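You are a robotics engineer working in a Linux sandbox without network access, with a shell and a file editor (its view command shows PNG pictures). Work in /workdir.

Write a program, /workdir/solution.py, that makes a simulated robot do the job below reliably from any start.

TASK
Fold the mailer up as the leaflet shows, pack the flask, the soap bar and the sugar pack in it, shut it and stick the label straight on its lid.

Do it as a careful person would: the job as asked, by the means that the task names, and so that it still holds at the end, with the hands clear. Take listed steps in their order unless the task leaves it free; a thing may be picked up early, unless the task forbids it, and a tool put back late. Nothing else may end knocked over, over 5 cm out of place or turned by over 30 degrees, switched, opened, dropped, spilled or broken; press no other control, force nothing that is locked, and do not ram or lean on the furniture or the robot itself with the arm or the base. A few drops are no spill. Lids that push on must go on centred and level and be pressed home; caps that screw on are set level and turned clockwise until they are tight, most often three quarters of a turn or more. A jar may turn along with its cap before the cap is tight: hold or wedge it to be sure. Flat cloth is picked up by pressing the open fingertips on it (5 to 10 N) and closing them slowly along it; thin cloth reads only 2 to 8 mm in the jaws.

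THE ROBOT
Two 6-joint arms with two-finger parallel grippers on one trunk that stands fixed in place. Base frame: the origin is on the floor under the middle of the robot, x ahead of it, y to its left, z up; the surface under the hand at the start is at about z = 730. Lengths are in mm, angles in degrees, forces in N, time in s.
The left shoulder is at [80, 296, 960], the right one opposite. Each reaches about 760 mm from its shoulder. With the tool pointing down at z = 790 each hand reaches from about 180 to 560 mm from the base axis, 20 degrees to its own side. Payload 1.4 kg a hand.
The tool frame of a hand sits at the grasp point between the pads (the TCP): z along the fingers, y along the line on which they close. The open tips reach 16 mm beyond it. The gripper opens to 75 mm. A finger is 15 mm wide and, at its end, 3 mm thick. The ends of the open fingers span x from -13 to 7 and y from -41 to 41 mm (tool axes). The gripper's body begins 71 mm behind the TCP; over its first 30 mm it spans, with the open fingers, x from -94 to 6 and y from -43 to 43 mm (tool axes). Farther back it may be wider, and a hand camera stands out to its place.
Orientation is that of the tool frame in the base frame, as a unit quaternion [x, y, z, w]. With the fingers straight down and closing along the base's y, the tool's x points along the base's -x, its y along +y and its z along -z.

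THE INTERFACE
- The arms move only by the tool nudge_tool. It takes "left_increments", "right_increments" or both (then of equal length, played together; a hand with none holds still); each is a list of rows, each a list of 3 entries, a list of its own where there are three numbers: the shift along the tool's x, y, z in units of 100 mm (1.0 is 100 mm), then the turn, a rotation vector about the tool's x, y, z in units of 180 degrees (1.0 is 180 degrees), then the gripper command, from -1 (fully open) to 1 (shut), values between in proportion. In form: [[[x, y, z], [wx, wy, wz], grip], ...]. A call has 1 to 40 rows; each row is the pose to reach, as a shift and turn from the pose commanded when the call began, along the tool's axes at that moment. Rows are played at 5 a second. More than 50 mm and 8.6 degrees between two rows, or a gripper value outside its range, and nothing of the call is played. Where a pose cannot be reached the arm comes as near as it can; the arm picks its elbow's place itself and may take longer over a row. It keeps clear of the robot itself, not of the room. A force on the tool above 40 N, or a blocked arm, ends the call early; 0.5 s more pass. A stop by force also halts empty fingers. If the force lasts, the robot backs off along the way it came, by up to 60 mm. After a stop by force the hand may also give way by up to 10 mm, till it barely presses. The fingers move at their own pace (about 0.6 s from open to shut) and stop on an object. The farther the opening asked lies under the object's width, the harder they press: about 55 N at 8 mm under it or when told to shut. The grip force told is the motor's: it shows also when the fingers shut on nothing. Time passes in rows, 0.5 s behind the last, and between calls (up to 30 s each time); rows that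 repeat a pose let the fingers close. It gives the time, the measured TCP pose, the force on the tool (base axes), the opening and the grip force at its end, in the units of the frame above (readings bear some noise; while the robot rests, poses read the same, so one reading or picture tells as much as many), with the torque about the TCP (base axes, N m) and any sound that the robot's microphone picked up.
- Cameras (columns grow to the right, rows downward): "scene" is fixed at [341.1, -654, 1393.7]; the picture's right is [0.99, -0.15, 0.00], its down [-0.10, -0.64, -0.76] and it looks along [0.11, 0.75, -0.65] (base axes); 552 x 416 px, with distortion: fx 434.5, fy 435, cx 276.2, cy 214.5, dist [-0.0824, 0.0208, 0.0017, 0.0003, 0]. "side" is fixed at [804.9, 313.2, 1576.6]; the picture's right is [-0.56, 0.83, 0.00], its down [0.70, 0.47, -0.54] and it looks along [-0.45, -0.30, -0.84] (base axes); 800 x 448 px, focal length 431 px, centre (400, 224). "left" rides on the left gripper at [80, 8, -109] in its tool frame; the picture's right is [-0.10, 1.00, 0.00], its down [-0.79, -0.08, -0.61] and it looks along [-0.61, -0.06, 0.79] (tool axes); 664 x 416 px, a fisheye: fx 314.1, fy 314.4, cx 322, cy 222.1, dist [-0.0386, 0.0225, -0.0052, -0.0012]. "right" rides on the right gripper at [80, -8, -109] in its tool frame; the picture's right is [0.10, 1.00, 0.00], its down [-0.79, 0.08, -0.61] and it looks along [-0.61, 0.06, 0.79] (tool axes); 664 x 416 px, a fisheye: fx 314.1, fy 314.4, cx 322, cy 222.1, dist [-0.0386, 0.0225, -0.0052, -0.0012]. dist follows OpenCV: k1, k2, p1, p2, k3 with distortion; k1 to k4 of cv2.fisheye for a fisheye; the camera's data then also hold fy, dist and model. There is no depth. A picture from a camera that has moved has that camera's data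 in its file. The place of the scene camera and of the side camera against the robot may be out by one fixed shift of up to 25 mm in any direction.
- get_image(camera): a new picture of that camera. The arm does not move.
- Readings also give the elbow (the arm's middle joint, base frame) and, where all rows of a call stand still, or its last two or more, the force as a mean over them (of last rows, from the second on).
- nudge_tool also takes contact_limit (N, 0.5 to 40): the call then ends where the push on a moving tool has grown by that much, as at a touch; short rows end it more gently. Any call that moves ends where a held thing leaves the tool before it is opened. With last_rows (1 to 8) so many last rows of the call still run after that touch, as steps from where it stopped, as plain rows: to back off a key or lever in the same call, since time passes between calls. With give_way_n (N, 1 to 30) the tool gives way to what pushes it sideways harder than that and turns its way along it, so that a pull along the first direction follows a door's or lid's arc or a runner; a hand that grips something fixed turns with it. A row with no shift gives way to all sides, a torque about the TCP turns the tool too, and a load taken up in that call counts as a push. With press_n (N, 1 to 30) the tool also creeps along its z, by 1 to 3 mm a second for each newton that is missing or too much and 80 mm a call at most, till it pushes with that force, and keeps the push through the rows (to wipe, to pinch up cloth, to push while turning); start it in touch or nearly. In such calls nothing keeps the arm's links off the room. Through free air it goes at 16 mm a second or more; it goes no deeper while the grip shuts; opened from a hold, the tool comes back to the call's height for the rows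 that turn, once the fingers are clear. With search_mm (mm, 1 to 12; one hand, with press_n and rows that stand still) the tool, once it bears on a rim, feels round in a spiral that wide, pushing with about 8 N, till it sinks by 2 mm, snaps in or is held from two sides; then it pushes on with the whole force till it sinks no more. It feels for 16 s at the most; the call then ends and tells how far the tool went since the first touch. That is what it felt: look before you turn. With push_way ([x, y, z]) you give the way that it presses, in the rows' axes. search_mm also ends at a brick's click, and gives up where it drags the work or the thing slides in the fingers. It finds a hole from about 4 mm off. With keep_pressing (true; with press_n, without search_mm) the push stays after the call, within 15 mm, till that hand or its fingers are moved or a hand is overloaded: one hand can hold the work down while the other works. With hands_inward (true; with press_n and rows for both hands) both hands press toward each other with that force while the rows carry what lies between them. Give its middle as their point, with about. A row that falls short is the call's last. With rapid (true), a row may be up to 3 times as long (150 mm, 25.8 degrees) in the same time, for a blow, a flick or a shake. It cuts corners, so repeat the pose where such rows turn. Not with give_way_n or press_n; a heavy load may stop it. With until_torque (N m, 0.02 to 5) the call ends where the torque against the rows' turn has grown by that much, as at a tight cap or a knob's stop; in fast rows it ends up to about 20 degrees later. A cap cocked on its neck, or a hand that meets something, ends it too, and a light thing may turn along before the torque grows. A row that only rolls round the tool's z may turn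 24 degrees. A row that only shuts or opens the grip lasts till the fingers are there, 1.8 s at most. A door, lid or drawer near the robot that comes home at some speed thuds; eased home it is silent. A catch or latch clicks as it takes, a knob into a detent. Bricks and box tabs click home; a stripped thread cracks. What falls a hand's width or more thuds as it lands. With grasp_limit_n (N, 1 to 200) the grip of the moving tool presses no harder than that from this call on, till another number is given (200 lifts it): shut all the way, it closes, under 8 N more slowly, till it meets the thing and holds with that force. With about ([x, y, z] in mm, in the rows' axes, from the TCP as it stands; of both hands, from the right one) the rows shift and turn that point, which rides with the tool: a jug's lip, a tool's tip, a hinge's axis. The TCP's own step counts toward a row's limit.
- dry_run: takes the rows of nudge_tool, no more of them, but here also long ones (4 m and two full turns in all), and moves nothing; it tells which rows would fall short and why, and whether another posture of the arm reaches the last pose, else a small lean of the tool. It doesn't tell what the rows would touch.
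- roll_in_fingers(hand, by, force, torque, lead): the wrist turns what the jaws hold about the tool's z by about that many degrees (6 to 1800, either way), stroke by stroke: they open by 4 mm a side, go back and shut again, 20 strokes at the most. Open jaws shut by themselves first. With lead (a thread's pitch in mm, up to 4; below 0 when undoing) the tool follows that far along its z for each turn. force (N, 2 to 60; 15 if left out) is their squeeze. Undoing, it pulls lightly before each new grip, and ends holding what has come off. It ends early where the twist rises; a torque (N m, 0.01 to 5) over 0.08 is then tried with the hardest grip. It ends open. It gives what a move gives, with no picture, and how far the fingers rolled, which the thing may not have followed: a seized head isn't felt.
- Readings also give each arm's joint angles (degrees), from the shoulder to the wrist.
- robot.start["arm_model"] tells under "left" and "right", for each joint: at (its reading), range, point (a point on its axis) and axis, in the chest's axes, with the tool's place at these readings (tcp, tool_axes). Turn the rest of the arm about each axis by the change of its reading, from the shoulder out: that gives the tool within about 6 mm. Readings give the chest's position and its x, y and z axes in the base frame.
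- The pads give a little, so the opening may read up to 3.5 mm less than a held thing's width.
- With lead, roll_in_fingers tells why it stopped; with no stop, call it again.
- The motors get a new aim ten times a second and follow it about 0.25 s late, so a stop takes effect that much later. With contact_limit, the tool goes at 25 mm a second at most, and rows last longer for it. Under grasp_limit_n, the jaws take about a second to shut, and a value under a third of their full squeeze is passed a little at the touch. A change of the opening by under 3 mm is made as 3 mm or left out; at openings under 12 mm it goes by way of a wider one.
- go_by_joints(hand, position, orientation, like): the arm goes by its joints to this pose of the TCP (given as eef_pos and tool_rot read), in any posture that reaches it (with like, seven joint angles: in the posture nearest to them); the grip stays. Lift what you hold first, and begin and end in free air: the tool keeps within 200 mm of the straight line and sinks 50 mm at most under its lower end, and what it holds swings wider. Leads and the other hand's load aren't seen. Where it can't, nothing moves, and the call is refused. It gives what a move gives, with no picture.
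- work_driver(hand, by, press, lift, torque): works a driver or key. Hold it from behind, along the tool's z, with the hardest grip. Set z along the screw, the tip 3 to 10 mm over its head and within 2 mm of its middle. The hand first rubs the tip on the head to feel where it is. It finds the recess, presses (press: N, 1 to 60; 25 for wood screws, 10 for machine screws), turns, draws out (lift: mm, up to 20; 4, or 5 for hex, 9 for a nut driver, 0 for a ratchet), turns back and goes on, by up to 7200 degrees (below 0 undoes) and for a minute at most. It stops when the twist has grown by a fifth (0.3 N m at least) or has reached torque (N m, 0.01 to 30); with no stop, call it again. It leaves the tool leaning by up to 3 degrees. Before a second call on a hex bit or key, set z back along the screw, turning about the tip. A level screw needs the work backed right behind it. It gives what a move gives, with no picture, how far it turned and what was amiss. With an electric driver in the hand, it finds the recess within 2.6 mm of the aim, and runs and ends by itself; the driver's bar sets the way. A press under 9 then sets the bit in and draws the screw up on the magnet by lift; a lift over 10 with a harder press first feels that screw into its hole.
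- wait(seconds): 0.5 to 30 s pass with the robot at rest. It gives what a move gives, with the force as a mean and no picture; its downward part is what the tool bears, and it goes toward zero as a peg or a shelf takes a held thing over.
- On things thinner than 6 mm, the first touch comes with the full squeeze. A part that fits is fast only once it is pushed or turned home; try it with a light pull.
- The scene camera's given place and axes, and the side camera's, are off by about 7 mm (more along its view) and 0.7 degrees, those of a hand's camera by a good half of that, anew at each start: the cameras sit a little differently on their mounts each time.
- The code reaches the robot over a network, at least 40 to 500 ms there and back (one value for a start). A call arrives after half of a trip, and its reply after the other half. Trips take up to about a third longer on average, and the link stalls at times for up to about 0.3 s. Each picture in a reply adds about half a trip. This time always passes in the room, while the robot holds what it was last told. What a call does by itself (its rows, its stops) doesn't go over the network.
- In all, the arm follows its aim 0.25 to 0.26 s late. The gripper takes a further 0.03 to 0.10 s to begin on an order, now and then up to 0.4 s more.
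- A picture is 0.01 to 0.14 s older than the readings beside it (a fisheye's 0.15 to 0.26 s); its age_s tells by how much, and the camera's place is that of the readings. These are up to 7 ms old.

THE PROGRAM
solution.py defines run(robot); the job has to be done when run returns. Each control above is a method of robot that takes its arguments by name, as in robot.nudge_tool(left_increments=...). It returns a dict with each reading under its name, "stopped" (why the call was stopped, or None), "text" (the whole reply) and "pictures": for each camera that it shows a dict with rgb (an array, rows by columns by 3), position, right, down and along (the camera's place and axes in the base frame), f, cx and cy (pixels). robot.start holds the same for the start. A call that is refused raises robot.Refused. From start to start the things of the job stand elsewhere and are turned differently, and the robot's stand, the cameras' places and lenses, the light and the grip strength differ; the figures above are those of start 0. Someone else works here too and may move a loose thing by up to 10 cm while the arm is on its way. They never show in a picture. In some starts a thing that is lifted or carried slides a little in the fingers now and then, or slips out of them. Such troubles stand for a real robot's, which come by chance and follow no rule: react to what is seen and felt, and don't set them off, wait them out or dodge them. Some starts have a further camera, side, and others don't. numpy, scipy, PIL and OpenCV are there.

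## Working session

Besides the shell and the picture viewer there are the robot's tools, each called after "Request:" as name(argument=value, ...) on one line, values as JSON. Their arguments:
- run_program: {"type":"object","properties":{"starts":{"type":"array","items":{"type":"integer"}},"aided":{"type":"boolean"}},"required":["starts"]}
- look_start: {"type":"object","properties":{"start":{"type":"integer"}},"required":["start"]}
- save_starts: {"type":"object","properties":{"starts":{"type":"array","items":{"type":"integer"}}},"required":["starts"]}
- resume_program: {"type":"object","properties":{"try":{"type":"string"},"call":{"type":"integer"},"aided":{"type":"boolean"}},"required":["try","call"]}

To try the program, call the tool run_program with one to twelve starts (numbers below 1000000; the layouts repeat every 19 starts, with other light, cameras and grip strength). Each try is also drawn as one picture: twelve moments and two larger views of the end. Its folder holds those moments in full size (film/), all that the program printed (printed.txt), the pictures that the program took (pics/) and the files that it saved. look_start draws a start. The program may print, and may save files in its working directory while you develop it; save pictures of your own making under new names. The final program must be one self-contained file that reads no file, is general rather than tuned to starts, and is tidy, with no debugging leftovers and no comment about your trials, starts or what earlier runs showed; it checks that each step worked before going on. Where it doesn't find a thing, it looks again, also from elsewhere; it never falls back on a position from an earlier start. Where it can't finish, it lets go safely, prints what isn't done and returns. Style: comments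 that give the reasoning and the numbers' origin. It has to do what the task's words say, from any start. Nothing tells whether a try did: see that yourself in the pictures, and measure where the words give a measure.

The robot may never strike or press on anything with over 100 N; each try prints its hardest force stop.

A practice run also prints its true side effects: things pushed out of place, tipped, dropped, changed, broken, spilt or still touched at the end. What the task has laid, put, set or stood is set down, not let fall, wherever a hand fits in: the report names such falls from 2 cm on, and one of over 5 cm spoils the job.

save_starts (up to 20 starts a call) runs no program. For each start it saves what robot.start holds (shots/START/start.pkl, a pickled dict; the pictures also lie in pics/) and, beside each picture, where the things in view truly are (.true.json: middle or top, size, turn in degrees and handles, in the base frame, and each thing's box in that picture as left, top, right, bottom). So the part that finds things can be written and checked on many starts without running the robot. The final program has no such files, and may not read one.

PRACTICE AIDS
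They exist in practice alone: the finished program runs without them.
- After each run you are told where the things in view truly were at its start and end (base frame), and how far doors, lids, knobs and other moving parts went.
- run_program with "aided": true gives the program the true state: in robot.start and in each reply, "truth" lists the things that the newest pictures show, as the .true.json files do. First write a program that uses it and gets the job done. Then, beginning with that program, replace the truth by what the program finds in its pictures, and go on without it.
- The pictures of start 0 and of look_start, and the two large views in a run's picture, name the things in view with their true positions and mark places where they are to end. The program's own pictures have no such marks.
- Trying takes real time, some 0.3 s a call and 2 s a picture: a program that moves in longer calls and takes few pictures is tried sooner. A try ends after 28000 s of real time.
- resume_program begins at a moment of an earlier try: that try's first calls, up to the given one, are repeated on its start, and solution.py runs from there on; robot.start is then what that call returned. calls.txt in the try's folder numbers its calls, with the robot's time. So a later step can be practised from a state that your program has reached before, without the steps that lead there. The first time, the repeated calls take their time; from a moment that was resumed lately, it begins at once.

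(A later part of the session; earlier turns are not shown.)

View /workdir/v/a.png

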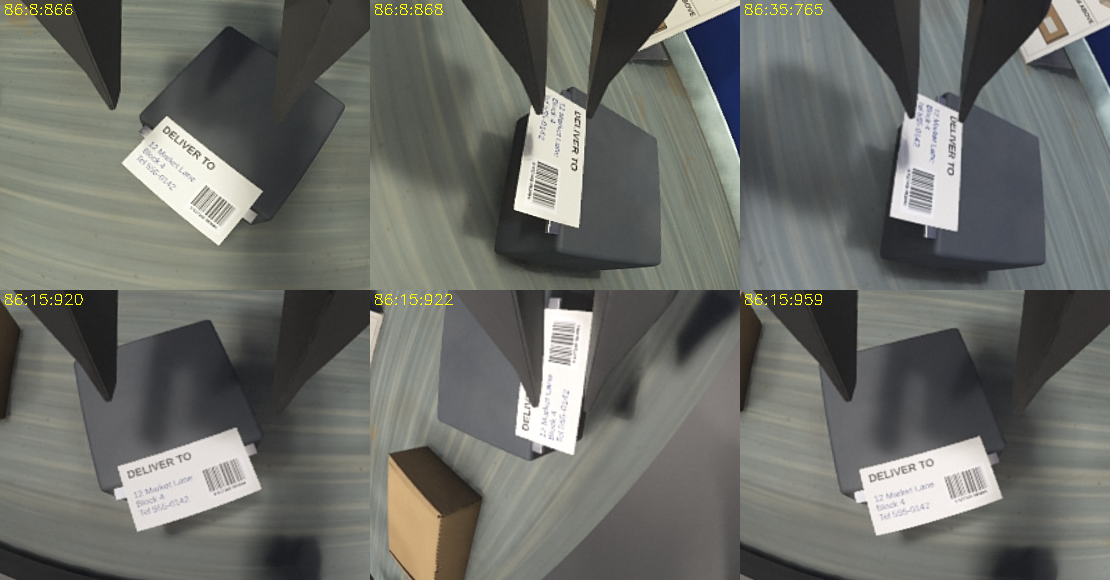

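```bash
cd /workdir && export OMP_NUM_THREADS=1; for s in 8 15 2; do echo == $s; grep -A12 "DONE 17" runs/086_start$s/log.txt | cut -c1-170; done; cat > /tmp/oo2.py <<'E'
import sys,re; sys.path.insert(0,'/workdir/tools')
from fast import *
def f(run):
    L=rawlog(run); out=[]; lo={}
    for i,(nm,kw,r,ex) in enumerate(L):
        if not isinstance(r,dict) or 'text' not in r: continue
        for h in ('left','right'):
            if h+'_joint angles' in r and h+'_increments' in kw:
                q=np.array(r[h+'_joint angles'])[[0,1,3,4,5,6]]
                if q[1]<-8: out.append((round(q[1]),round(q[2]),'S' if 'out of reach' in r['text'] else ''))
    return run+' '+' '.join(f'{a}/{b}{c}' for a,b,c in sorted(set(out))[:12])
each(f,'86')
L=rawlog('86:20')
for i,(nm,kw,r,ex) in enumerate(L):
    if isinstance(r,dict) and 'out of reach' in r.get('text',''): t=r['text']; k=t.index('out of reach'); print(i,t[k-20:k+260].replace('\n',' '))
E
python3 /tmp/oo2.py | cut -c1-330 | tail -16
```

```text
== 8
[822] DONE 17 fold_left_wing 2s
[822] site 352 68 -77 c0.0
[822] front wall left 65 34 0.7
[829] look l 129 off[-1.  2.  0.]  M[369.0, 67.0, 731.0] -77.0 t0 bw=90.3 fw=89.3 lbe=89.5 lfe=89.5 liw=97.6 llw=98.7 low=89.6 lwt=81.7 l=-1.3 tf=59.2
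[838] lid 20 1
[863] look ls 308 off[-1. -3.  0.] li~91 tu~88 WRONG li86/77 tu88/100 M[349.0, 67.0, 731.0] -77.0 t0 bw=91.1 fw=88.9 lfe=89.5 liw=97.6 llw=98.7 lwt=81.7 l=77.2 rlw=97.3 r
[863] label 0 42 0 0.8
[863] DONE 18 close 3s
[866] find labe 0.81 [2. 2. 1.]
[866] label 0 42 0 0.8
[877] look r 165  WRONG li86/77 tu89/100 M[349.0, 67.0, 731.0] -77.0 t0 bw=91.1 fw=88.9 llw=98.7 lwt=81.7 l=77.2 rfe=89.5 riw=98.7 rlw=97.3 rwt=80.5 tf=99.5
[890] look r 111  WRONG li86/92 M[350.0, 67.0, 731.0] -77.0 t0 bw=90.8 fw=89.4 llw=98.2 lwt=81.7 l=91.5 rbe=89.5 riw=98.7 row=89.6 rwt=80.6 tf=88.1
[890] find labe 0.42 [ -79.  290. -131.]
== 15
[843] DONE 17 fold_left_wing 3s
[843] site 335 17 -78 c0.2
[843] front wall right 30 34 0.8
[846] look r 98 off[ 5. -6. -0.]  M[330.0, 50.0, 731.0] -90.0 t0 bw=89.8 fw=89.2 l=-1.0 rbe=89.5 rfe=89.5 riw=98.2 rlw=98.2 row=89.6 rwt=81.0 tf=59.5
[856] lid 20 1
[881] look ls 225  li~91 tu~88 WRONG tu88/99 M[323.0, 24.0, 731.0] -78.0 t0 bw=91.0 fw=89.0 lfe=89.5 liw=96.6 llw=97.2 lwt=82.7 l=77.9 rlw=98.3 rwt=81.1 tf=99.1
[881] Trouble with shutting the lid: the lid panel stands at 82 degrees, not 85 or more
[886] look ls 325  li~82 tu~88 lw~97 rw~97  M[323.0, 24.0, 731.0] -78.0 t0 fw=89.0 lfe=89.5 liw=96.6 llw=97.2 low=89.6 lwt=82.7 l=77.9 rlw=98.3 rwt=81.1 tf=99.1
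[891] look rs 391  li~81 tu~88 lw~98 rw~97 WRONG tu85/99 M[323.0, 24.0, 731.0] -78.0 t0 fw=89.0 liw=96.6 llw=97.2 low=89.6 lwt=82.7 l=77.9 rfe=89.5 rlw=98.3 rwt=81.1 tf=9
[891] RESCUE tu
[891] site 328 19 -79 c0.3
[892] lid 20 1
[894] look l 94 off[ 6. -3. -1.]  M[323.0, 24.0, 731.0] -78.0 t0 bw=91.0 fw=89.0 lfe=89.5 liw=96.6 llw=97.2 lwt=82.7 l=79.5 rlw=98.2 rwt=81.1 tf=98.2
== 2
[811] DONE 17 fold_left_wing 3s
[811] site 370 48 -90 c0.0
[812] lid 20 0.9
[838] look ls 392 off[-2.  1. -0.] li~91 tu~88  M[371.0, 44.0, 731.0] -89.0 t0 bw=91.2 fw=89.2 lfe=89.5 liw=98.2 llw=95.8 lwt=81.1 l=91.1 rlw=97.2 rwt=80.4 tf=88.5
[838] label 0 50 0 0.6
[838] DONE 18 close 2s
[841] find labe 0.83 [ 1. -0.  0.]
[841] label 0 50 0 0.6
[865] find labe 0.94 [ 0.  1. -0.]
[865] DONE 19 put_label_on 2s
[869] find labe 0.89 [   1.    1. -180.]
[869] laid label left 0 0 1
[918] find labe 0.89 [   3.    1. -179.]
568  1205.1] right hand out of reach, approached as far as the arm can: row 1 (row 1: the arm would meet the robot's body; short by 9.0 mm and 2.0 degrees) right joints allow a turn about the tool's z of: [90.0, -160.0] chest position: [-0.1, 0.0, 959.9] chest axes: [[1.0, 0.0, 0.000
569  1205.1] right hand out of reach, approached as far as the arm can: row 1 (row 1: the arm would meet the robot's body; short by 10.0 mm and 2.0 degrees) right joints allow a turn about the tool's z of: [90.0, -160.0] chest position: [-0.1, 0.0, 959.9] chest axes: [[1.0, 0.0, 0.00
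570  1205.1] right hand out of reach, approached as far as the arm can: row 1 (row 1: the arm would meet the robot's body; short by 9.0 mm and 2.0 degrees) right joints allow a turn about the tool's z of: [90.0, -160.0] chest position: [-0.1, 0.0, 959.9] chest axes: [[1.0, 0.0, 0.000
571  1205.1] right hand out of reach, approached as far as the arm can: row 1 (row 1: the arm would meet the robot's body; short by 6.0 mm and 1.0 degrees) right joints allow a turn about the tool's z of: [90.0, -160.0] chest position: [-0.1, 0.0, 959.9] chest axes: [[1.0, 0.0, 0.000
572  1205.1] right hand out of reach, approached as far as the arm can: row 1 (row 1: the arm would meet the robot's body; short by 20.0 mm and 4.0 degrees) right joints allow a turn about the tool's z of: [90.0, -160.0] chest position: [-0.1, 0.0, 959.9] chest axes: [[1.0, 0.0, 0.00
573  1205.1] right hand out of reach, approached as far as the arm can: row 1 (row 1: the arm would meet the robot's body; short by 24.0 mm and 5.0 degrees) right joints allow a turn about the tool's z of: [90.0, -160.0] chest position: [-0.1, 0.0, 959.9] chest axes: [[1.0, 0.0, 0.00
574  1205.1] right hand out of reach, approached as far as the arm can: row 1 (row 1: the arm would meet the robot's body; short by 30.0 mm and 6.0 degrees) right joints allow a turn about the tool's z of: [90.0, -160.0] chest position: [-0.1, 0.0, 959.9] chest axes: [[1.0, 0.0, 0.00
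575  1205.1] right hand out of reach, approached as far as the arm can: row 1 (row 1: the arm would meet the robot's body; short by 29.0 mm and 6.0 degrees) right joints allow a turn about the tool's z of: [90.0, -160.0] chest position: [-0.1, 0.0, 959.9] chest axes: [[1.0, 0.0, 0.00
576  1205.1] right hand out of reach, approached as far as the arm can: row 1 (row 1: the arm would meet the robot's body; short by 29.0 mm and 6.0 degrees) right joints allow a turn about the tool's z of: [90.0, -160.0] chest position: [-0.1, 0.0, 959.9] chest axes: [[1.0, 0.0, 0.00
577  1205.1] right hand out of reach, approached as far as the arm can: row 1 (row 1: the arm would meet the robot's body; short by 29.0 mm and 6.0 degrees) right joints allow a turn about the tool's z of: [90.0, -160.0] chest position: [-0.1, 0.0, 959.9] chest axes: [[1.0, 0.0, 0.00
578  1205.1] right hand out of reach, approached as far as the arm can: row 1 (row 1: the arm would meet the robot's body; short by 30.0 mm and 6.0 degrees) right joints allow a turn about the tool's z of: [90.0, -160.0] chest position: [-0.1, 0.0, 959.9] chest axes: [[1.0, 0.0, 0.00
579  1205.1] right hand out of reach, approached as far as the arm can: row 1 (row 1: the arm would meet the robot's body; short by 29.0 mm and 6.0 degrees) right joints allow a turn about the tool's z of: [90.0, -160.0] chest position: [-0.1, 0.0, 959.9] chest axes: [[1.0, 0.0, 0.00
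677 , 1209.0] left hand out of reach, approached as far as the arm can: row 12 (row 12: the arm would meet the robot's body; short by 5.0 mm and 1.0 degrees) right_eef_pos: [310.4, -381.6, 970.5] right_tool_rot: [-0.017, 1.0, -0.004, -0.005] right_force: [6.0, 0.0, 2.1] right_moment:
678 , 1208.9] left hand out of reach, approached as far as the arm can: row 1 (row 1: the arm would meet the robot's body; short by 12.0 mm and 3.0 degrees) right_eef_pos: [310.4, -381.6, 970.5] right_tool_rot: [-0.017, 1.0, -0.004, -0.005] right_force: [5.5, -0.6, 1.9] right_moment:
679 , 1208.9] left hand out of reach, approached as far as the arm can: row 1 (row 1: the arm would meet the robot's body; short by 12.0 mm and 3.0 degrees) right_eef_pos: [310.4, -381.6, 970.5] right_tool_rot: [-0.017, 1.0, -0.004, -0.005] right_force: [6.4, -1.9, 2.0] right_moment:
680 , 1208.9] left hand out of reach, approached as far as the arm can: row 1 (row 1: the arm would meet the robot's body; short by 12.0 mm and 3.0 degrees) right_eef_pos: [310.4, -381.6, 970.5] right_tool_rot: [-0.017, 1.0, -0.004, -0.005] right_force: [6.2, -0.8, 2.6] right_moment:
```

```bash
cd /workdir && export OMP_NUM_THREADS=1; python3 /tmp/oo2.py | cut -c1-130 | head -12; grep -n "def fix\|def loosen\|def expect\|def put\|def update" -A14 src/track.py | head -90; cat tools/ed.py; python3 /tmp/sh2.py 86 2>&1 | cut -c1-220 | tail -12
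```

```text
86:2 -16/145 -13/150 -8/143
86:3 
86:5 -16/136 -15/143 -11/154 -10/151 -9/155
86:8 -12/152 -11/152 -10/152 -8/146
86:9 -16/154 -15/153 -14/152 -12/152 -12/155 -11/155
86:15 -16/156 -16/157 -14/155 -11/152 -10/156
86:20 -19/142S
86:23 -12/150 -11/150 -10/142 -9/142 -8/140 -8/152
86:26 -35/153 -33/164 -31/166 -29/166 -24/169 -19/171 -14/168 -14/169 -13/137
86:31 -18/138 -10/147
86:35 -24/148 -20/159 -19/157 -19/158 -19/160 -16/136 -16/161 -12/158 -12/163
86:37 -24/158 -22/157 -22/158 -21/156 -20/156 -20/159 -18/159 -16/155 -16/156 -16/159 -14/162 -13/162
73:    def expect(self, index, value, spread):
74-        """Forget what was known of one number of the state."""
75-        self.P[index, :] = self.P[:, index] = 0
76-        self.P[index, index] = spread ** 2
77-        self.x[index] = value
78-
79:    def put(self, M):
80-        """The mailer has been moved to this pose."""
81-        self.x[self.block['mailer'][[0, 1, 5]]] = *M[:2, 3], yaw(M)
82-
83:    def loosen(self, moved, changed, spread=3):
84-        """The mailer may have moved by about so many mm, and these creases are now expected at these angles, give or take the spread."""
85-        mailer = self.block['mailer']
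86-        self.P[mailer[[0, 1, 5]], mailer[[0, 1, 5]]] += np.array([moved, moved, moved / 2]) ** 2
87-        for crease, angle in changed.items():
88-            # A top strip is too narrow for its angle to be seen; it is known by feel.
89-            self.expect(mailer[6 + CREASES.index(crease)], angle, self.SURE if 'top' in crease else spread)
90-
91:    def fix(self, angles):
92-        self.loosen(0, angles, self.SURE)
93-
94-    @property
95-    def loose(self):
96-        """The angles of the creases that have been folded and are not yet locked."""
97-        spreads = np.sqrt(np.diag(self.P))[self.block['mailer'][6:]]
98-        return {name: angle for (name, angle), spread in zip(self.angles.items(), spreads) if spread > 2 * self.SURE}
99-
100-    def camera(self, picture):
101-        """The camera's expected pose, and how it changes with the state."""
102-        name, block = picture.name, self.block[picture.name]
103-        H = np.zeros((6, len(self.x)))
104-        if name in HANDS:
105-            def place(errors):
--
187:    def update(self, pictures, creases=(), otherwise=None):
188-        """Take these pictures in, starting from what was expected or, if that fits better, from the other angles given
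189-        or else from the result of a search. Returns how many edge points fit."""
190-        # Panels that stand get nudged by the hands, so they never become quite certain.
191-        for name, angle in self.loose.items():
192-            k = self.block['mailer'][6 + CREASES.index(name)]
193-            self.P[k, k] += angle > 10 and self.P[k, k] < 6
194-        trials = [(copy.copy(self), [copy.copy(picture) for picture in pictures]) for _ in range(2)]
195-        for trial, _ in trials:
196-            trial.x, trial.P = self.x.copy(), self.P.copy()
197-        if otherwise:
198-            trials[1][0].loosen(0, otherwise, 4)
199-        elif not trials[1][0].search(pictures, creases):
200-            del trials[1]
201-        counts = [sum(map(trial.observe, copies)) for trial, copies in trials]
def sub(f,a,b,n=1):
    f=f if '/' in f else f'/workdir/src/{f}.py'
    s=open(f).read(); assert s.count(a)==n or (n==0 and a in s),(f,a,s.count(a)); open(f,'w').write(s.replace(a,b))
def put(f,start,end,new):
    """replace from `start` up to (not including) `end` (None: the file's end)"""
    f=f if '/' in f else f'/workdir/src/{f}.py'
    s=open(f).read(); assert s.count(start)==1,(start,s.count(start)); a=s.index(start); b=len(s) if end is None else s.index(end,a+1); open(f,'w').write(s[:a]+new+s[b:])
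86:15   881 soap[58. 12. 13.]90 t0 suga[-54.  15.  13.]-91 t0 flas[ 2.  9. 13.]89 t0
      soap[61. 12. 13.]90 t0 suga[-52.  14.  13.]-91 t0 flas[ 5.  9. 13.]89 t0
      tuck [ 66. -57.  29.] 99 left wing [-85.  -5.  22.] 97 right wing [84. -5. 22.] 98
86:26   777 soap[57. 13. 13.]-89 t0 suga[-56.  15.  13.]87 t0 flas[ 2.  6. 13.]-90 t0
      soap[57. 13. 13.]-89 t0 suga[-54.  15.  13.]88 t0 flas[ 3.  6. 13.]-90 t0
     
86:31   725 soap[56. 14. 13.]-90 t0 suga[-54.  10.  13.]89 t0 flas[ 2. 11. 13.]90 t0
      soap[54. 14. 13.]-90 t0 suga[-56.   9.  13.]89 t0 flas[ 0. 10. 13.]90 t0
     
86:35   756 soap[55. 12. 13.]90 t0 suga[-57.  13.  13.]90 t0 flas[ 1.  8. 13.]-90 t0
      soap[54. 11. 13.]90 t0 suga[-58.  12.  13.]90 t0 flas[ 1.  7. 13.]-90 t0
     
```

```bash
cd /workdir && export OMP_NUM_THREADS=1; cat /tmp/r4.py; python3 /tmp/r4.py 86 | cut -c1-170 | head -48
```

```text
import sys,re; sys.path.insert(0,'/workdir/tools')
from fast import *
def f(run):
    R=Run(run); out=[]
    for e in sorted(R.S):
        if R.S[e][4].get('grasp_limit_n')!=13: continue
        h=R.hand(e); s=f'{run:6s}{h[0]}{e:5d}'; f0=R.S[e][2][h+'_force'][2]
        for i in (e,e+1,e+2,e+3,e+4):
            if R.hand(i)!=h: break
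            a=R.S[i][0]; r=R.S[i][2]
            s+=f" |g{r[h+'_grip_force']:.0f} F{r[h+'_force'][2]:.0f}{'!' if 'out of reach' in r['text'] else ''} {a[h+' top']:.1f}"
        out.append(s+f" {R.ang(e,'front','back')}")
    return '\n'.join(out[:4]+out[-2:] if len(out)>6 else out)
each(f,sys.argv[1] if len(sys.argv)==2 else sys.argv[1:])
86:2  l  485 |g14 F-7 73.8 |g13 F2 73.8 |g14 F6 73.8 |g14 F8! 73.8 |g14 F8! 73.8 [83, 88]
86:2  l  516 |g36 F-3 74.5 |g36 F1 74.5 |g36 F8 74.6 |g36 F11! 74.6 |g36 F12! 74.6 [91, 91]
86:2  r  586 |g34 F-4 68.7 |g34 F1 68.9 |g34 F7 69.0 |g34 F12 69.0 |g34 F15! 69.1 [89, 90]
86:2  r  654 |g13 F-0 77.5 |g13 F4 78.0 |g13 F10 78.0 |g13 F14 80.3 |g13 F4 80.3 [89, 89]
86:3  l  504 |g28 F-6 69.2 |g28 F1 69.2 |g28 F6 69.3 |g28 F11 69.3 |g28 F10! 69.3 [84, 87]
86:3  l  527 |g35 F-3 70.6 |g35 F2 70.6 |g35 F6 70.9 |g35 F11 70.9 |g35 F11! 70.9 [91, 91]
86:3  l  596 |g16 F-6 70.4 |g16 F1 70.4 |g15 F8 70.5 |g16 F5! 70.5 |g15 F5! 70.5 [85, 91]
86:3  l  686 |g36 F1 69.2 |g35 F3 69.4 |g35 F9 69.7 |g35 F13! 69.8 |g36 F12! 69.8 [91, 85]
86:3  r 1368 |g16 F-8 69.6 |g16 F0 69.7 |g16 F3 69.9 |g16 F9! 70.0 |g16 F9 70.0 [90, 87]
86:3  r 1439 |g17 F-5 73.5 |g16 F2 73.8 |g16 F7 74.0 |g16 F10! 74.1 |g16 F10! 74.1 [88, 87]
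86:5  l  517 |g14 F-6 73.5 |g14 F3 73.7 |g14 F9 73.9 |g15 F14 75.6 |g14 F14! 77.9 [84, 88]
86:5  r  575 |g15 F-6 70.9 |g14 F2 71.1 |g15 F7 71.3 |g14 F12 72.1 |g16 F15! 79.4 [87, 87]
86:8  l  597 |g17 F-5 76.0 |g17 F3 76.2 |g15 F9 76.3 |g16 F13 76.8 |g16 F18 80.3 [84, 89]
86:8  r  642 |g16 F-5 76.4 |g16 F4 76.8 |g16 F9 76.9 |g16 F14 77.2 |g16 F18 80.3 [88, 89]
86:9  l  656 |g17 F-5 70.5 |g16 F1 70.6 |g15 F9 70.7 |g16 F13 75.6 |g16 F16 80.6 [84, 86]
86:9  r  704 |g17 F-3 73.5 |g17 F5 73.7 |g16 F11 75.4 |g15 F16 80.4 |g15 F3 80.4 [88, 87]
86:15 l  539 |g15 F-8 73.6 |g16 F0 73.6 |g14 F4 73.6 |g14 F9 75.6 |g15 F10! 75.7 [84, 88]
86:15 l  561 |g37 F0 81.3 |g38 F1 81.3 |g0 F-1 81.3 |g0 F-2 81.3 [91, 91]
86:15 r  605 |g12 F-2 75.2 |g11 F1 74.8 |g10 F3 74.2 |g10 F13 74.0 |g9 F12! 73.9 [90, 89]
86:15 r  663 |g15 F-5 69.8 |g14 F2 70.9 |g14 F7 71.6 |g15 F12 79.7 |g16 F9! 79.7 [90, 89]
86:20 l  517 |g14 F-1 73.9 |g13 F1 74.0 |g14 F9 74.4 |g14 F14 80.3 |g14 F6 80.3 [84, 88]
86:20 r  561 |g36 F-8 76.1 |g35 F-1 76.2 |g35 F6 76.4 |g35 F8! 76.4 |g34 F8! 76.4 [89, 88]
86:23 l  444 |g16 F-6 69.4 |g16 F2 69.7 |g16 F9 69.9 |g16 F13 70.3 |g16 F18 77.7 [83, 88]
86:23 l  465 |g34 F-4 80.7 |g34 F-1 80.7 |g0 F-0 80.7 |g0 F-5 80.7 |g0 F-4 80.7 [91, 91]
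86:23 r  501 |g17 F-9 70.2 |g17 F-1 70.2 |g16 F1! 70.3 |g17 F2! 70.3 |g17 F1! 70.3 [90, 90]
86:23 r  721 |g16 F0 70.6 |g16 F2 70.7 |g16 F2! 70.8 |g16 F4! 70.8 |g15 F3! 70.8 [90, 90]
86:23 r 1674 |g15 F-3 69.7 |g15 F-2 69.8 |g15 F7! 70.0 |g16 F6! 70.0 |g15 F6! 70.0 [90, 89]
86:23 r 1881 |g17 F-8 73.7 |g17 F1 73.8 |g17 F2! 73.9 |g16 F2! 73.9 |g17 F2! 73.9 [90, 88]
86:26 l  446 |g22 F-7 69.4 |g21 F1 69.6 |g21 F6 69.7 |g21 F13 69.8 |g21 F16 70.0 [84, 84]
86:26 l  467 |g38 F-3 69.9 |g38 F5 69.9 |g38 F9 69.9 |g39 F16 69.9 |g38 F22 69.9 [89, 86]
86:26 l  492 |g14 F-8 72.0 |g15 F1 72.0 |g14 F8 72.1 |g14 F14 73.6 |g14 F13! 73.9 [84, 88]
86:26 l  520 |g32 F-4 77.5 |g32 F2 77.5 |g32 F8 77.7 |g31 F14 77.7 |g32 F16! 77.7 [91, 88]
86:26 r  589 |g14 F-7 69.9 |g14 F1 70.2 |g14 F4 71.4 |g14 F9 71.5 |g14 F14 73.7 [91, 87]
86:31 l  447 |g14 F-6 70.8 |g14 F2 70.8 |g14 F8 71.0 |g14 F12 73.4 |g15 F13! 73.8 [83, 87]
86:31 l  469 |g27 F-5 77.5 |g28 F3 78.0 |g27 F9 78.1 |g28 F15 78.1 |g28 F17! 78.1 [91, 91]
86:31 r  521 |g29 F-7 72.0 |g29 F2 72.1 |g29 F9 72.2 |g29 F9! 72.2 |g29 F9! 72.2 [87, 87]
86:35 l  457 |g14 F-1 69.3 |g14 F0 69.3 |g14 F10 69.6 |g15 F13 75.4 |g15 F10! 75.8 [84, 86]
86:35 l  485 |g38 F-4 79.2 |g39 F3 79.3 |g38 F7 79.3 |g38 F13 79.3 |g38 F10! 79.3 [91, 91]
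86:35 r  549 |g14 F-1 69.9 |g14 F4 70.4 |g14 F9 70.4 |g14 F13! 70.8 |g14 F13! 71.3 [88, 90]
86:37 l  600 |g25 F-9 70.0 |g25 F-1 70.0 |g24 F2 69.9 |g24 F1! 69.9 |g25 F1! 69.8 [84, 86]
86:37 l  677 |g33 F3 69.0 |g32 F2 69.1 |g32 F7 69.1 |g32 F9! 69.1 |g33 F10! 69.1 [91, 91]
86:37 l  753 |g17 F-8 70.8 |g16 F1 70.8 |g16 F7! 70.9 |g16 F6! 70.9 |g15 F6! 70.9 [85, 91]
86:37 l  861 |g34 F1 68.9 |g34 F3 69.0 |g35 F8 69.1 |g34 F12! 69.1 |g34 F11! 69.1 [91, 85]
86:37 l 1140 |g17 F-7 69.9 |g17 F-0 69.6 |g16 F-3! 69.5 |g16 F-2! 69.4 |g16 F-2! 69.3 [85, 91]
86:37 l 1269 |g34 F0 67.3 |g34 F0 67.5 |g33 F2 67.1 |g33 F6! 67.1 |g33 F6! 67.1 [86, 83]
```

```bash
cd /workdir && cp -r src old/src_086 && cat > /tmp/e1.py <<'E'
import sys; sys.path.insert(0,'/workdir/tools')
from ed import *
sub('bot','''        self.robot.go_by_joints(hand=hand, position=T[:3, 3].tolist(), like=np.insert(arm.goal, 2, 0).tolist(),
                                orientation=Rotation.from_matrix(T[:3, :3]).as_quat().tolist())
        arm.told, arm.adrift = arm.goal, False
''','''        with contextlib.suppress(self.robot.Refused):       # too close to the robot's body; it is made up for later
            self.robot.go_by_joints(hand=hand, position=T[:3, 3].tolist(), like=np.insert(arm.goal, 2, 0).tolist(),
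                                    orientation=Rotation.from_matrix(T[:3, :3]).as_quat().tolist())
            arm.told, arm.push, arm.adrift = arm.goal, np.zeros(6), False
''')
sub('bot','''            if float(short[2]) > (70 if arm.push.any() else 35):
                arm.goal, arm.push = arm.q, np.zeros(6)
                raise Stopped(f'the {hand} hand would meet the robot itself')
''','''            if float(short[2]) > 35 and not arm.push.any():
                arm.goal = arm.q
                raise Stopped(f'the {hand} hand would meet the robot itself')
            # The rest of this row, and its repeats, would fall short as well.
            done = np.searchsorted(at, np.ceil(at[done - 1])) + 1
            while done + 1 < len(table) and np.allclose(table[done], table[done + 1]):
                done += 1
''')
sub('pack','''        self.travel(hand, place(*option), None if self.held and self.held[1] == hand else 75)
''','''        with contextlib.suppress(Stopped):      # a view from a little short of the place will do
            self.travel(hand, place(*option), None if self.held and self.held[1] == hand else 75)
''')
# rolling
sub('fold','''            return self.rate(side, [keys[k] for k in (1, 5, 7, 9)], self.posture(other(side)), [None] * 2 + [self.card({side + ' outer': 90})] * 2)
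''','''            return self.rate(side, [keys[k] for k in (0, 1, 5, 7, 9)], self.posture(other(side)),
                             [None] * 3 + [self.card({side + ' outer': 90})] * 2)
''')
sub('fold','7.5 < self.arms[side].width < 18','7.5 < self.arms[side].width < 13')
put('fold','    def seat(self','    def press_home','''    def regrip(self, side, T, force):
        """Take a rolled side anew at T. The jaws open first, since a hard grip often stays when less is asked."""
        self.go(side, self.here(side), T, opening=[15, 15], speed=5)
        self.go(side, T, opening=0, grasp_limit_n=force, hold=7)

    def seat(self, side, T, clicks):
        """Hold a rolled side so loosely that the pads slide, at a push as great as their grip, and drag its tabs down."""
        for grip in (12, 8):
            if self.clicks < clicks:
                self.regrip(side, T, grip)
                self.press_tabs(side, grip + np.array([-2, 3, 7, 11]), clicks)

''')
sub('fold','''                self.seat(side, clicks)
                if self.clicks < clicks and self.tracker.angles[holder + ' outer'] < 75:
                    self.go(side, self.here(side), T, T, opening=[14, 14, 0], speed=5, grasp_limit_n=30, hold=5)    # clamps the ears meanwhile
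''','''                self.seat(side, T, clicks)
                if self.clicks < clicks and self.tracker.angles[holder + ' outer'] < 75:
                    self.regrip(side, T, 30)        # clamps the ears meanwhile
''')
sub('fold','                    self.seat(side, clicks)','                    self.seat(side, T, clicks)')
sub('fold','''        holder = other(side)
        for _ in range(4):''','''        holder = other(side)
        for _ in range(6):''')
sub('job','''        self.go(side, self.here(side), push=-14 * UP)
''','''        self.go(side, self.here(side), push=-0.85 * max(forces) * UP)
''')
sub('job','''            self.raise_back('left', site)
''','''            self.raise_back('left', site)
            self.require('back', 78)
''')
# lid
sub('pack',"{'soap bar': (57, 10, -15), 'sugar pack': (-57, 10, 15)","{'soap bar': (54, 10, -15), 'sugar pack': (-53, 10, 15)")
sub('fold','self.WING, 162)','self.WING, 160)')
sub('fold',"changed={side + ' wing': 97,","changed={side + ' wing': 96,")
put('fold','''        self.dwell()
        self.go(hand, self.here(hand))
        self.go(hand, pose(90 * UP) @ self.here(hand))''',None,'''        self.dwell()
        # A wing that has landed on an item holds the lid 15 mm up. That is hard to see from above, but the finger feels it.
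        for aside in (3, -3, 3, -3):
            if apply(self.arms[hand].true_pose(), tip)[2] > TABLE + 72:
                self.go(hand, self.here(hand), push=-3 * UP, point=tip)
                self.go(hand, self.here(hand), push=self.tracker.M[:3, :3] @ [aside, 0, -14], point=tip, hold=8)
        down = apply(self.arms[hand].true_pose(), tip)[2] < TABLE + 72
        self.go(hand, self.here(hand))
        self.go(hand, pose(90 * UP) @ self.here(hand))
        self.look(hand, 'scene', moved=8, changed={'lid': 91, 'tuck': 88} if down else {'lid': 77, 'tuck': 99},
                  spread=1, otherwise={'lid': 50, 'tuck': 70})
''')
# label
put('pack','''    @staticmethod
    def label_grip''','    def lay_label','''    @staticmethod
    def lower_tip(grip, opening):
        bearing, _, pitch = grip
        return np.array([5 * np.sign(pitch), cos(bearing) * opening / 2, 16])

    def peeling_path(self, grip):
        """The hand's poses and openings. The lower fingertip gets under the half of the label that stands out from the feeder, and
        lifts it about the peel bar (at Y = -2) into the pads' plane. Jaws that closed on it as it lies would wring it off the bar."""
        bearing, lean, pitch = grip
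        L, R, wide = self.things['label'].T, rot('x', lean) @ upright(bearing, pitch), 28 / sin(lean)
        steps = (-35, -20, wide), (-15, -20, wide), (-15, -2, 20), (-2 - 10 * sin(lean), 10 * cos(lean), 0)
        return [(L @ pose([0, Y, Z], R) @ pose(-self.lower_tip(grip, opening)), opening) for Y, Z, opening in steps]

    def laying_pose(self, grip, Y, Z, opening=0, lean=45):
        """The lower fingertip this far from where it holds the laid label."""
        bearing, most, pitch = grip
        return self.at(self.LABEL_SPOT + [0, Y - 12, Z], rot('x', min(lean, most)) @ upright(bearing, pitch), self.lower_tip(grip, opening))

    def pinning_pose(self, grip, opening):
        """The hand leaning back a little, so that the upper fingertip stands on the laid label."""
        return self.laying_pose(grip, 22 - opening * cos(8), opening * sin(8), opening, -8)

    def choose_label_grip(self):
        def rating(*grip):
            keys = self.peeling_path(grip) + [(self.laying_pose(grip, 7, 70), 0), (self.laying_pose(grip, 0, 3, 22), 22),
                                              (self.pinning_pose(grip, 22), 22), (self.pinning_pose(grip, 56), 56)]
            return self.rate(nearer(self.things['label'].T), keys, cards=[card] * len(keys), but=['label'])

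        card = self.card()
        return self.choose(self.LABEL_GRIPS, rating, 'the label')

    def take_label(self):
        """Pinch the label's free edge and peel it off the feeder."""
        self.locate('label')
        L, grip = self.things['label'].T, self.choose_label_grip()
        hand, (path, openings) = nearer(L), zip(*self.peeling_path(grip))
        self.travel(hand, pose(60 * UP) @ path[0], openings[0])
        self.verify(hand, 'label')
        self.creep(hand, path[0], 30 * UP)
        self.go(hand, *path, opening=openings, speed=3, grasp_limit_n=200, hold=4)
        self.go(hand, pose(28 * UP - 18 * L[:3, 1]) @ path[-1], speed=4)
        self.held = 'label', hand, grip
        self.go(hand, pose(90 * UP) @ path[-1])

''')
E
python3 /tmp/e1.py; cat tools/mocks.sh tools/mocksum.sh; grep -n "TABLE" src/base.py src/track.py | head
```

```text
#!/bin/bash
# mocks.sh starts... : the planning-only mock on many layouts, two at a time
export OMP_NUM_THREADS=1 OPENBLAS_NUM_THREADS=1; mkdir -p /tmp/mock; cp /workdir/solution.py /tmp/mock/sol.py; export SOL=/tmp/mock/sol.py
printf '%s\n' "$@" | xargs -P 2 -I{} sh -c 'python3 /workdir/tools/mock.py {} > /tmp/mock/{}.txt 2>&1'
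#!/bin/bash
for n in "$@"; do echo "== $n $(tail -1 /tmp/mock/$n.txt) slides $(grep -c 'ee place' /tmp/mock/$n.txt)"; grep -E "Trouble|BAD|GIVEN|Error|line [0-9]| -0\.[2-9]$| c[1-9]" /tmp/mock/$n.txt | grep -vE "plat.: -(1?[0-9]|2[0-5])}" | cut -c1-150 | awk '{k=$0; sub(/^\[[0-9]*\] /,"",k)} !s[k]++' | head -${N:-6}; done
src/base.py:14:TABLE = 730.0
src/track.py:62:        M = pose([y[0], y[1], TABLE + y[2]], rot('z', y[5]) @ from_rotvec(np.radians([y[3], y[4], 0])))
```

```bash
cd /workdir && cat > /tmp/e2.py <<'E'
import sys; sys.path.insert(0,'/workdir/tools')
from ed import *
sub('fold',"            if apply(self.arms[hand].true_pose(), tip)[2] > TABLE + 72:\n","            if held_up(tip):\n")
sub('fold',"        down = apply(self.arms[hand].true_pose(), tip)[2] < TABLE + 72\n","        angles = {'lid': 77, 'tuck': 99} if held_up(tip) else {'lid': 91, 'tuck': 88}\n")
sub('fold',"""changed={'lid': 91, 'tuck': 88} if down else {'lid': 77, 'tuck': 99},
                  spread=1,""","changed=angles, spread=1,")
sub('fold',"""        pitch, = self.choose([(20,), (30,), (40,), (50,)], rating, 'the lid')
""","""        def held_up(tip):
            return apply(inv(self.tracker.M) @ self.arms[hand].true_pose(), tip)[2] > 72

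        pitch, = self.choose([(20,), (30,), (40,), (50,)], rating, 'the lid')
""")
sub('job',"""        self.require('lid', 85)
""","""        self.require('lid', 85)
        self.tracker.fix(self.tracker.loose)
""")
E
python3 /tmp/e2.py; export OMP_NUM_THREADS=1; python3 tools/build.py all && tools/mocks.sh 3 4 18 15 13 6 && N=5 tools/mocksum.sh 3 4 18 15 13 6; for n in 3 4 18 15 13 6; do grep -E "\] label [0-9]" /tmp/mock/$n.txt | tail -1; grep -A1 -E "DONE 1[01] " /tmp/mock/$n.txt | grep site; done
```

```text
== 3 mock ok, calls 782, 51 s slides 0
[343] site 379 -58 -84 c1.2
== 4 mock ok, calls 781, 49 s slides 0
[343] site 380 -82 -94 c1.2
== 18 mock ok, calls 853, 58 s slides 0
[389] site 379 88 -95 c1.2
== 15 mock ok, calls 820, 58 s slides 0
[391] site 375 72 -87 c1.2
[453] BAD left ['press_tabs:1616', 'seat:1631'] {'plat': -29}
== 13 mock ok, calls 829, 62 s slides 0
[363] site 383 -7 -87 c1.2
[724] label 0 36 -42 -0.2
[742] Trouble with laying the label on the lid: the right hand cannot reach that far (joints [ 58.  75.  41.  89. 122. -60.])
[829] GIVEN UP 19
== 6 mock ok, calls 803, 47 s slides 0
[354] site 384 -88 -93 c1.2
[706] label 0 50 0 1
[343] site 379 -58 -84 c1.2
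[457] site 379 -48 -78 c0.0
[705] label 0 50 0 1
[343] site 380 -82 -94 c1.2
[457] site 400 -72 -91 c0.0
[776] label 0 35 0 1
[389] site 379 88 -95 c1.2
[503] site 369 208 -92 c0.1
[743] label 180 30 -44 -0.1
[391] site 375 72 -87 c1.2
[505] site 405 62 -63 c0.0
[814] label 0 36 -42 -0.2
[363] site 383 -7 -87 c1.2
[477] site 393 63 -87 c0.0
[727] label 0 35 -20 0.2
[354] site 384 -88 -93 c1.2
[468] site 394 -8 -93 c0.0
```

```bash
cd /workdir && sed -n '/DONE 10 /,/DONE 11 /p' /tmp/mock/3.txt | cut -c1-150; sed -n '/DONE 17 /,$p' /tmp/mock/13.txt | cut -c1-150 | head -12; cat tools/mock.py | head -70
```

```text
[343] DONE 10 crease_end 1s
[343] site 379 -58 -84 c1.2
[343] front wall left 30 34 0.8
[356] right back ear 5 86 0.1
[364] left back ear 36 86 -0.1
[375] right back ear 35 -0.1
[386] left side 30 -5 1
[387] BAD left ['travel:1183', 'approach:1189'] {'plat': -8}
[389] BAD left ['roll:1603', 'close_side:1659'] {'plat': -5}
[440] left ridge 8 150 0.8
[457] DONE 11 fold_body 20s
[686] DONE 17 fold_left_wing 1s
[686] site 393 -17 -60 c0.8
[686] front wall right 65 34 0.6
[699] lid 20 1
[724] label 0 36 -42 -0.2
[724] DONE 18 close 12s
[727] label 0 36 -42 -0.2
[742] Trouble with laying the label on the lid: the right hand cannot reach that far (joints [ 58.  75.  41.  89. 122. -60.])
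[756] label 0 36 -42 -0.2
[771] Trouble with laying the label on the lid: the right hand cannot reach that far (joints [ 58.  75.  41.  89. 122. -60.])
[785] label 0 36 -42 -0.2
[800] Trouble with laying the label on the lid: the right hand cannot reach that far (joints [ 58.  75.  41.  89. 122. -60.])
"""kinematic dry run of solution.py: prints reach failures and clearance violations"""
import os,sys,pickle,glob,time,json,numpy as np
n=sys.argv[1] if len(sys.argv)>1 else 12
os.makedirs(f'/tmp/mock/{n}',exist_ok=True); os.chdir(f'/tmp/mock/{n}')
g={'__name__':'sol','MOCK':True}; exec(compile(open(os.environ.get('SOL','/workdir/solution.py')).read(),'solution.py','exec'),g)
n=sys.argv[1] if len(sys.argv)>1 else 12
st=pickle.load(open(f'/workdir/shots/{n}/start.pkl','rb'))
st['truth']=[t for f in glob.glob(f'/workdir/shots/{n}/pics/*.true.json') for t in json.load(open(f))['things']]
class R:
    start=st; Refused=ZeroDivisionError
    def reply(s):
        r={k:v for k,v in st.items() if k not in('pictures','arm_model','truth')}; r['text']=''
        for h,a in s.d.bot.arms.items():
            r[h+'_joint angles']=np.insert(a.goal,2,0); r[h+'_grip_width']=a.opening
        return r
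    def nudge_tool(s,**k): return s.reply()
    def wait(s,**k): return s.reply()
    def go_by_joints(s,**k): return s.reply()
    def get_image(s,camera): return dict(text='',stopped=None,pictures={camera:st['pictures'][camera]})
g['Tracker'].observe=lambda s,p,*a,**k:(setattr(p,'fit',(999,999,0,np.zeros(6))),999)[1]
g['Tracker'].search=lambda s,p,c:None
g['square_up']=lambda p,T:T
g['find']=lambda p,looks,T,*a:(0.9,T)
g['match']=lambda p,looks,T,*a:(0.9,T)
TT={t['name']:t for t in st['truth']}
def tp(k,z=0): return g['pose']([*TT[k]['centre'][:2],730+z],g['rot']('z',TT[k]['yaw']))
g['find_anywhere']=lambda ps,k,m:(0.9,tp(k,-g['BOUNDS'][k][0][2]))
g['find_blank']=lambda p:(0.9,tp('mailer'))
FOOT={0:727,1:671,2:679,3:685,4:747,5:673,6:670,7:676,8:612,9:625,10:727,11:651,12:670,13:625,14:696,15:636,16:642,17:691,18:670}
g['match']=lambda p,looks,T,*a:(0.9,g['pose']([FOOT[int(n)],T[1,3],730],T[:3,:3]) if looks is g['LEAFLET_FOOT'] else T)
g['draw_arm']=lambda *a:None
g['card_votes']=lambda p:np.zeros(p.rgb.shape[:2],np.float32)
_init=g['Tracker'].__init__
def init(s,arms):
    _init(s,arms); rng=np.random.default_rng(int(n)+100*int(os.environ.get('SEED',0)))
    for h in arms: s.x[s.block[h]]=rng.normal(0,g['ARM_SPREAD'])*0.8
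    s.adopt(s.x,s.P)
g['Tracker'].__init__=init
_check=g['Bot'].check
g['Bot'].check=lambda s,c,t:_check(s,c or 'no hand' not in t,t)
_prise=g['Folder'].fold_flat
g['Folder'].fold_flat=lambda s,name,least,peak:g['Rehearsal'].fold_flat(s,name,least,peak)
_ph=g['Folder'].press_home
def ph(s,side,X,clicks): _ph(s,side,X,clicks); s.clicks=clicks
g['Folder'].press_home=ph
follow=g['Bot'].follow
def line():
    import inspect
    return [f'{f.function}:{f.lineno}' for f in inspect.stack() if f.filename=='solution.py' and f.function not in('go','went','creep')][:2]
def checked(s,hand,joints,openings,**k):
    a=s.arms[hand]; lag=a.lag.copy(); follow(s,hand,joints,openings,**k); o=s.posture(g['other'](hand)); worst={}
    for i in list(range(0,len(joints),4))+[-1]:
        read=g['balls'](a,joints[i]+a.push,openings[i]); true=g['placed'](a,joints[i],openings[i])[1]; x=true[2*len(g['ROUGH_FINGER']):]
        v={'arms':g['distance'](true,o[1])-15,'guard':g['distance'](read,o[0])-35,'plat':np.min(np.maximum(read[:,0]-164,read[:,2]-900)-read[:,3]),'table':np.min(x[:,2]-x[:,3])-738+9*bool(len(a.load)),'joint':a.leeway(joints[i])}
        for kk,x in v.items(): worst[kk]=min(worst.get(kk,1e9),x)
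    bad={kk:round(x) for kk,x in worst.items() if x<-3}
    if bad: d.say('BAD',hand,line(),bad)
g['Bot'].follow=checked
r=R(); d=g['Dev'](r); r.d=d; t=time.time()
try: g['experiment'](d); msg=f"mock ok, calls {d.n-g['N0']}, {time.time()-t:.0f} s"
except Exception:
    import traceback; msg='\n'.join([l[:170] for l in traceback.format_exc().split('\n') if '~' not in l and '^' not in l][-8:])
d.txt.flush(); print(*[l[:170] for l in open('log.txt').read().split('\n') if l and 'look' not in l and 'MARK' not in l and '] l [' not in l and '] r [' not in l],msg,sep='\n')
```

```bash
cd /workdir && export OMP_NUM_THREADS=1; for s in 2 3 5 8 9 15 20 23 26 31 35 37; do echo -n "$s: "; grep -A1 -E "DONE 1[01] " runs/086_start$s/log.txt | grep site | cut -d' ' -f3- | tr '\n' '|'; done; echo; python3 - <<'E'
import sys,pickle; sys.path.insert(0,'/workdir/tools')
from lib import *
st=pickle.load(open('/workdir/shots/13/start.pkl','rb')); a=Arm(st,'right'); print(a.range.T)
for n in range(19):
    t=layout(n); print(n,np.round(t['label']['centre'][:2]),round(t['label']['yaw']),end='; ')
E
```

```text
2: 361 25 -93 c0.4|377 95 -91 c0.0|3: 376 -42 -85 c0.4|370 -45 -88 c0.0|5: 377 -52 -91 c0.6|377 -3 -88 c0.0|8: 381 -25 -90 c0.4|407 94 -54 c0.0|9: 385 88 -93 c0.4|398 213 -72 c0.0|15: 385 44 -87 c0.6|376 133 -87 c0.0|20: 371 -9 -101 c0.5|365 -18 -90 c0.0|23: 386 -98 -97 c0.5|380 -101 -97 c0.0|26: 369 -22 -101 c0.6|396 26 -91 c0.0|31: 386 1 -88 c0.8|371 0 -90 c0.0|35: 371 -50 -91 c0.6|364 29 -91 c0.0|37: 373 90 -89 c0.5|
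[[-148.  -88.    2.  -88.    2. -118.]
 [ 173.  118.  175.   88.  178.  118.]]
0 [ 491. -295.] -98; 1 [ 481. -375.] -118; 2 [ 368. -313.] -117; 3 [ 549. -324.] -121; 4 [ 586. -353.] -101; 5 [ 388. -403.] -102; 6 [ 301. -401.] -102; 7 [ 304. -356.] -110; 8 [ 375. -287.] -125; 9 [ 378. -180.] -91; 10 [ 456. -204.] -100; 11 [ 283. -303.] -111; 12 [ 519. -341.] -88; 13 [ 279. -311.] -106; 14 [ 458. -243.] -107; 15 [ 243. -300.] -65; 16 [ 326. -383.] -118; 17 [ 462. -276.] -110; 18 [ 403. -198.] -64; 
```

```bash
cd /workdir && export OMP_NUM_THREADS=1; cat > /tmp/e3.py <<'E'
import sys; sys.path.insert(0,'/workdir/tools')
from ed import *
sub('bot',"        q = arm.solve(T, 0)\n        read, true","        q = arm.solve(T, 1)\n        read, true")
sub('job',"arm.solve(path[-1], 0)","arm.solve(path[-1], 1)")
E
python3 /tmp/e3.py; python3 tools/build.py all; cat > /tmp/ls.py <<'E'
import sys,pickle; sys.path.insert(0,'/workdir/tools')
from lib import *
class R: pass
for n in (6,7,11,13,15,16,9,2):
    r=R(); r.start=pickle.load(open(f'/workdir/shots/{n}/start.pkl','rb')); b=Job(r); t=layout(n)['label']
    L=pose(t['centre'],rot('z',t['yaw'])); b.things['label']=Block(L,BOUNDS['label'])
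    b.tracker.put(pose([370,20,730],rot('z',-90)))
    out=[]
    for hand in HANDS:
        for bearing in (0,180):
            for lean in (50,42,35,28):
                for pitch in (-44,-30,-15,0,15,30,44):
                    g=(bearing,lean,pitch); p=b.peeling_path(g)
                    k1=p+[(pose(60*UP)@p[0][0],50),(pose(70*UP)@p[-1][0],0)]
                    k2=[(b.laying_pose(g,7,70),0),(b.laying_pose(g,0,3,22),22),(b.pinning_pose(g,56),56)]
                    out.append((round(b.rate(hand,k1),1),round(b.rate(hand,k2),1),hand[0],*g))
    print(n,*[f'{o[2]}{o[3]},{o[4]},{o[5]}:{o[0]}/{o[1]}' for o in sorted(out,key=lambda o:(-min(o[0],o[1],0.7),-o[4],abs(o[5])))[:8]])
E
python3 /tmp/ls.py
```

```text
6 r0,42,0:-1.1/1 r0,42,-15:-1.1/-0.8 r0,42,15:-1.1/1 r0,35,0:-1.1/1 r0,35,-15:-1.1/-0.8 r0,35,15:-1.1/1 r0,28,0:-1.1/1 r0,28,-15:-1.1/-0.8
7 r0,50,-15:-1.1/-0.8 l0,50,-44:-1.1/-0.9 l180,50,44:-1.1/1 r0,42,0:-1.1/1 r0,42,-15:-1.1/-0.8 l0,42,-30:-1.1/-0.8 r0,42,30:-1.1/1 l0,42,-44:-1.1/-0.9
11 r0,42,0:-1.1/1 r0,42,-15:-1.1/-0.8 l0,42,-30:-1.1/-0.8 l0,42,-44:-1.1/-0.9 r0,35,0:-1.1/1 r0,35,-15:-1.1/-0.8 r0,35,15:-1.1/1 l180,35,30:-1.1/1
13 l0,42,-44:-1.1/-0.9 r0,35,0:-1.1/1 r0,35,-15:-1.1/-0.8 r0,35,15:-1.1/1 l180,35,30:-1.1/1 r0,35,30:-1.1/1 l180,35,44:-1.1/1 r0,35,44:-1.1/1
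15 r180,42,-30:-1.1/-1.1 r180,35,-30:-1.1/-1.1 r180,28,-30:-1.1/-1.1 r180,42,-44:-1.1/-1.2 r180,35,-44:-1.1/-1.2 r180,28,-44:-1.1/-1.2 r180,35,-15:-1.1/-1.3 r180,50,-44:-1.4/-1.2
16 r0,50,0:-1.1/1 l0,50,-15:-1.1/-1.0 r0,50,-15:-1.1/-0.8 l0,50,-30:-1.1/-0.8 l180,50,30:-1.1/1 l0,50,-44:-1.1/-0.9 l180,50,44:-1.1/1 r0,42,0:-1.1/1
9 l180,50,0:-1.1/1 r0,50,0:-1.1/1 l180,50,15:-1.1/1 r0,50,-15:-1.1/-0.8 r0,50,15:-1.1/1 l180,50,30:-1.1/1 r0,50,30:-1.1/1 r180,50,-30:-1.1/-1.1
2 r0,50,0:-1.1/1 l0,50,-15:-1.1/-1.0 l180,50,15:-1.1/1 r0,50,-15:-1.1/-0.8 r0,50,15:-1.1/1 l0,50,-30:-1.1/-0.8 l180,50,30:-1.1/1 r0,50,30:-1.1/1
```

```bash
cd /workdir && export OMP_NUM_THREADS=1; sed -i "s/b.rate(hand,k1)/b.rate(hand,k1,but=['label'])/" /tmp/ls.py; python3 /tmp/ls.py; grep -n "def upright" -A6 src/base.py
```

```text
6 r0,28,15:0.8/1 r0,28,0:0.6/1 r0,35,15:0.1/1 r0,35,0:-0.2/1 r0,35,-15:0.0/-0.8 r0,28,-15:0.8/-0.8 r0,42,15:-0.9/1 r0,42,0:-1.0/1
7 l180,35,44:1/1 r0,28,0:0.8/1 r0,28,30:0.6/1 r0,28,15:0.4/1 l180,42,44:0.2/1 r0,35,0:0.1/1 l180,28,44:0.1/1 r0,35,30:-0.3/1
11 r0,28,0:0.6/1 l180,28,44:0.4/1 r0,28,15:0.1/1 l180,28,30:-0.0/1 r0,35,0:-0.2/1 l180,35,44:-0.3/1 r0,28,44:-0.3/1 r0,28,30:-0.4/1
13 r0,28,0:0.5/1 l180,28,44:0.0/1 r0,28,15:-0.1/1 r0,35,0:-0.2/1 l180,28,30:-0.2/1 r0,28,30:-0.2/1 r0,28,44:-0.3/1 l180,35,44:-0.7/1
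15 r180,42,-30:-0.8/-1.1 r180,35,-30:0.2/-1.1 r180,28,-30:0.5/-1.1 r180,42,-44:-0.5/-1.2 r180,35,-44:0.5/-1.2 r180,28,-44:1/-1.2 r180,35,-15:-0.8/-1.3 r180,50,-44:-1.4/-1.2
16 l180,50,44:0.9/1 l180,42,44:0.8/1 r0,35,0:0.8/1 r0,28,0:1/1 r0,28,15:1/1 r0,28,30:0.9/1 r0,35,15:0.2/1 r0,28,44:0.2/1
9 r0,50,0:0.7/1 l180,50,30:0.7/1 r0,42,0:1/1 l180,42,15:1/1 r0,42,15:1/1 l180,42,30:1/1 l180,42,44:1/1 r0,35,0:1/1
2 r0,50,0:1/1 l180,50,15:0.8/1 l180,50,30:1/1 l180,50,44:1/1 r0,42,0:1/1 l180,42,30:1/1 l180,42,44:1/1 r0,35,0:1/1
99:def upright(bearing, pitch=0.0, lean=0.0):
100-    """A hand's orientation. Its camera side points to this bearing (0 is x) and is
101-    lowered by pitch; lean then tips the whole hand about that bearing, to the right as seen along it."""
102-    return rot('z', bearing) @ rot('x', lean) @ rot('y', pitch) @ np.diag([1.0, -1.0, -1.0])
```

```bash
cd /workdir && export OMP_NUM_THREADS=1; cat > /tmp/e4.py <<'E'
import sys; sys.path.insert(0,'/workdir/tools')
from ed import *
sub('pack',"""        bearing, most, pitch = grip
        return self.at(self.LABEL_SPOT + [0, Y - 12, Z], rot('x', min(lean, most)) @""","""        bearing, _, pitch = grip
        return self.at(self.LABEL_SPOT + [0, Y - 12, Z], rot('x', lean) @""")
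E
python3 /tmp/e4.py;  python3 tools/build.py all; sed -i "s/(50,42,35,28)/(35,28,20,12,4)/; s/(6,7,11,13,15,16,9,2)/(11,13,15)/; s/\[:8\]/[:12]/" /tmp/ls.py; python3 /tmp/ls.py
```

```text
11 r0,20,0:1/1 r0,20,15:0.9/1 l180,20,44:1/1 r0,20,44:0.7/1 r0,12,0:1/1 r0,12,15:1/1 r0,12,30:1/1 r0,12,44:1/1 r0,4,0:1/1 r0,4,15:1/1 r0,4,30:1/1 r0,4,44:1/1
13 r0,20,0:1/1 r0,20,15:0.8/1 r0,20,30:0.7/1 l180,20,44:0.9/1 r0,12,0:1/1 r0,12,15:1/1 r0,12,30:1/1 r0,4,0:1/1 r0,4,15:1/1 r0,4,30:1/1 r0,4,44:0.8/1 r0,12,44:0.6/1
15 l180,4,44:-0.1/1 l180,12,44:-0.5/1 r0,4,15:-0.9/1 l180,20,44:-1.0/1 r180,35,-30:0.2/-1.1 r180,28,-30:0.5/-1.1 r180,20,-30:0.9/-1.1 r180,12,-30:1/-1.1 r180,4,-30:1/-1.1 r180,35,-15:-0.8/-1.2 r180,35,-44:0.5/-1.2 r180,28,-15:-0.1/-1.2
```

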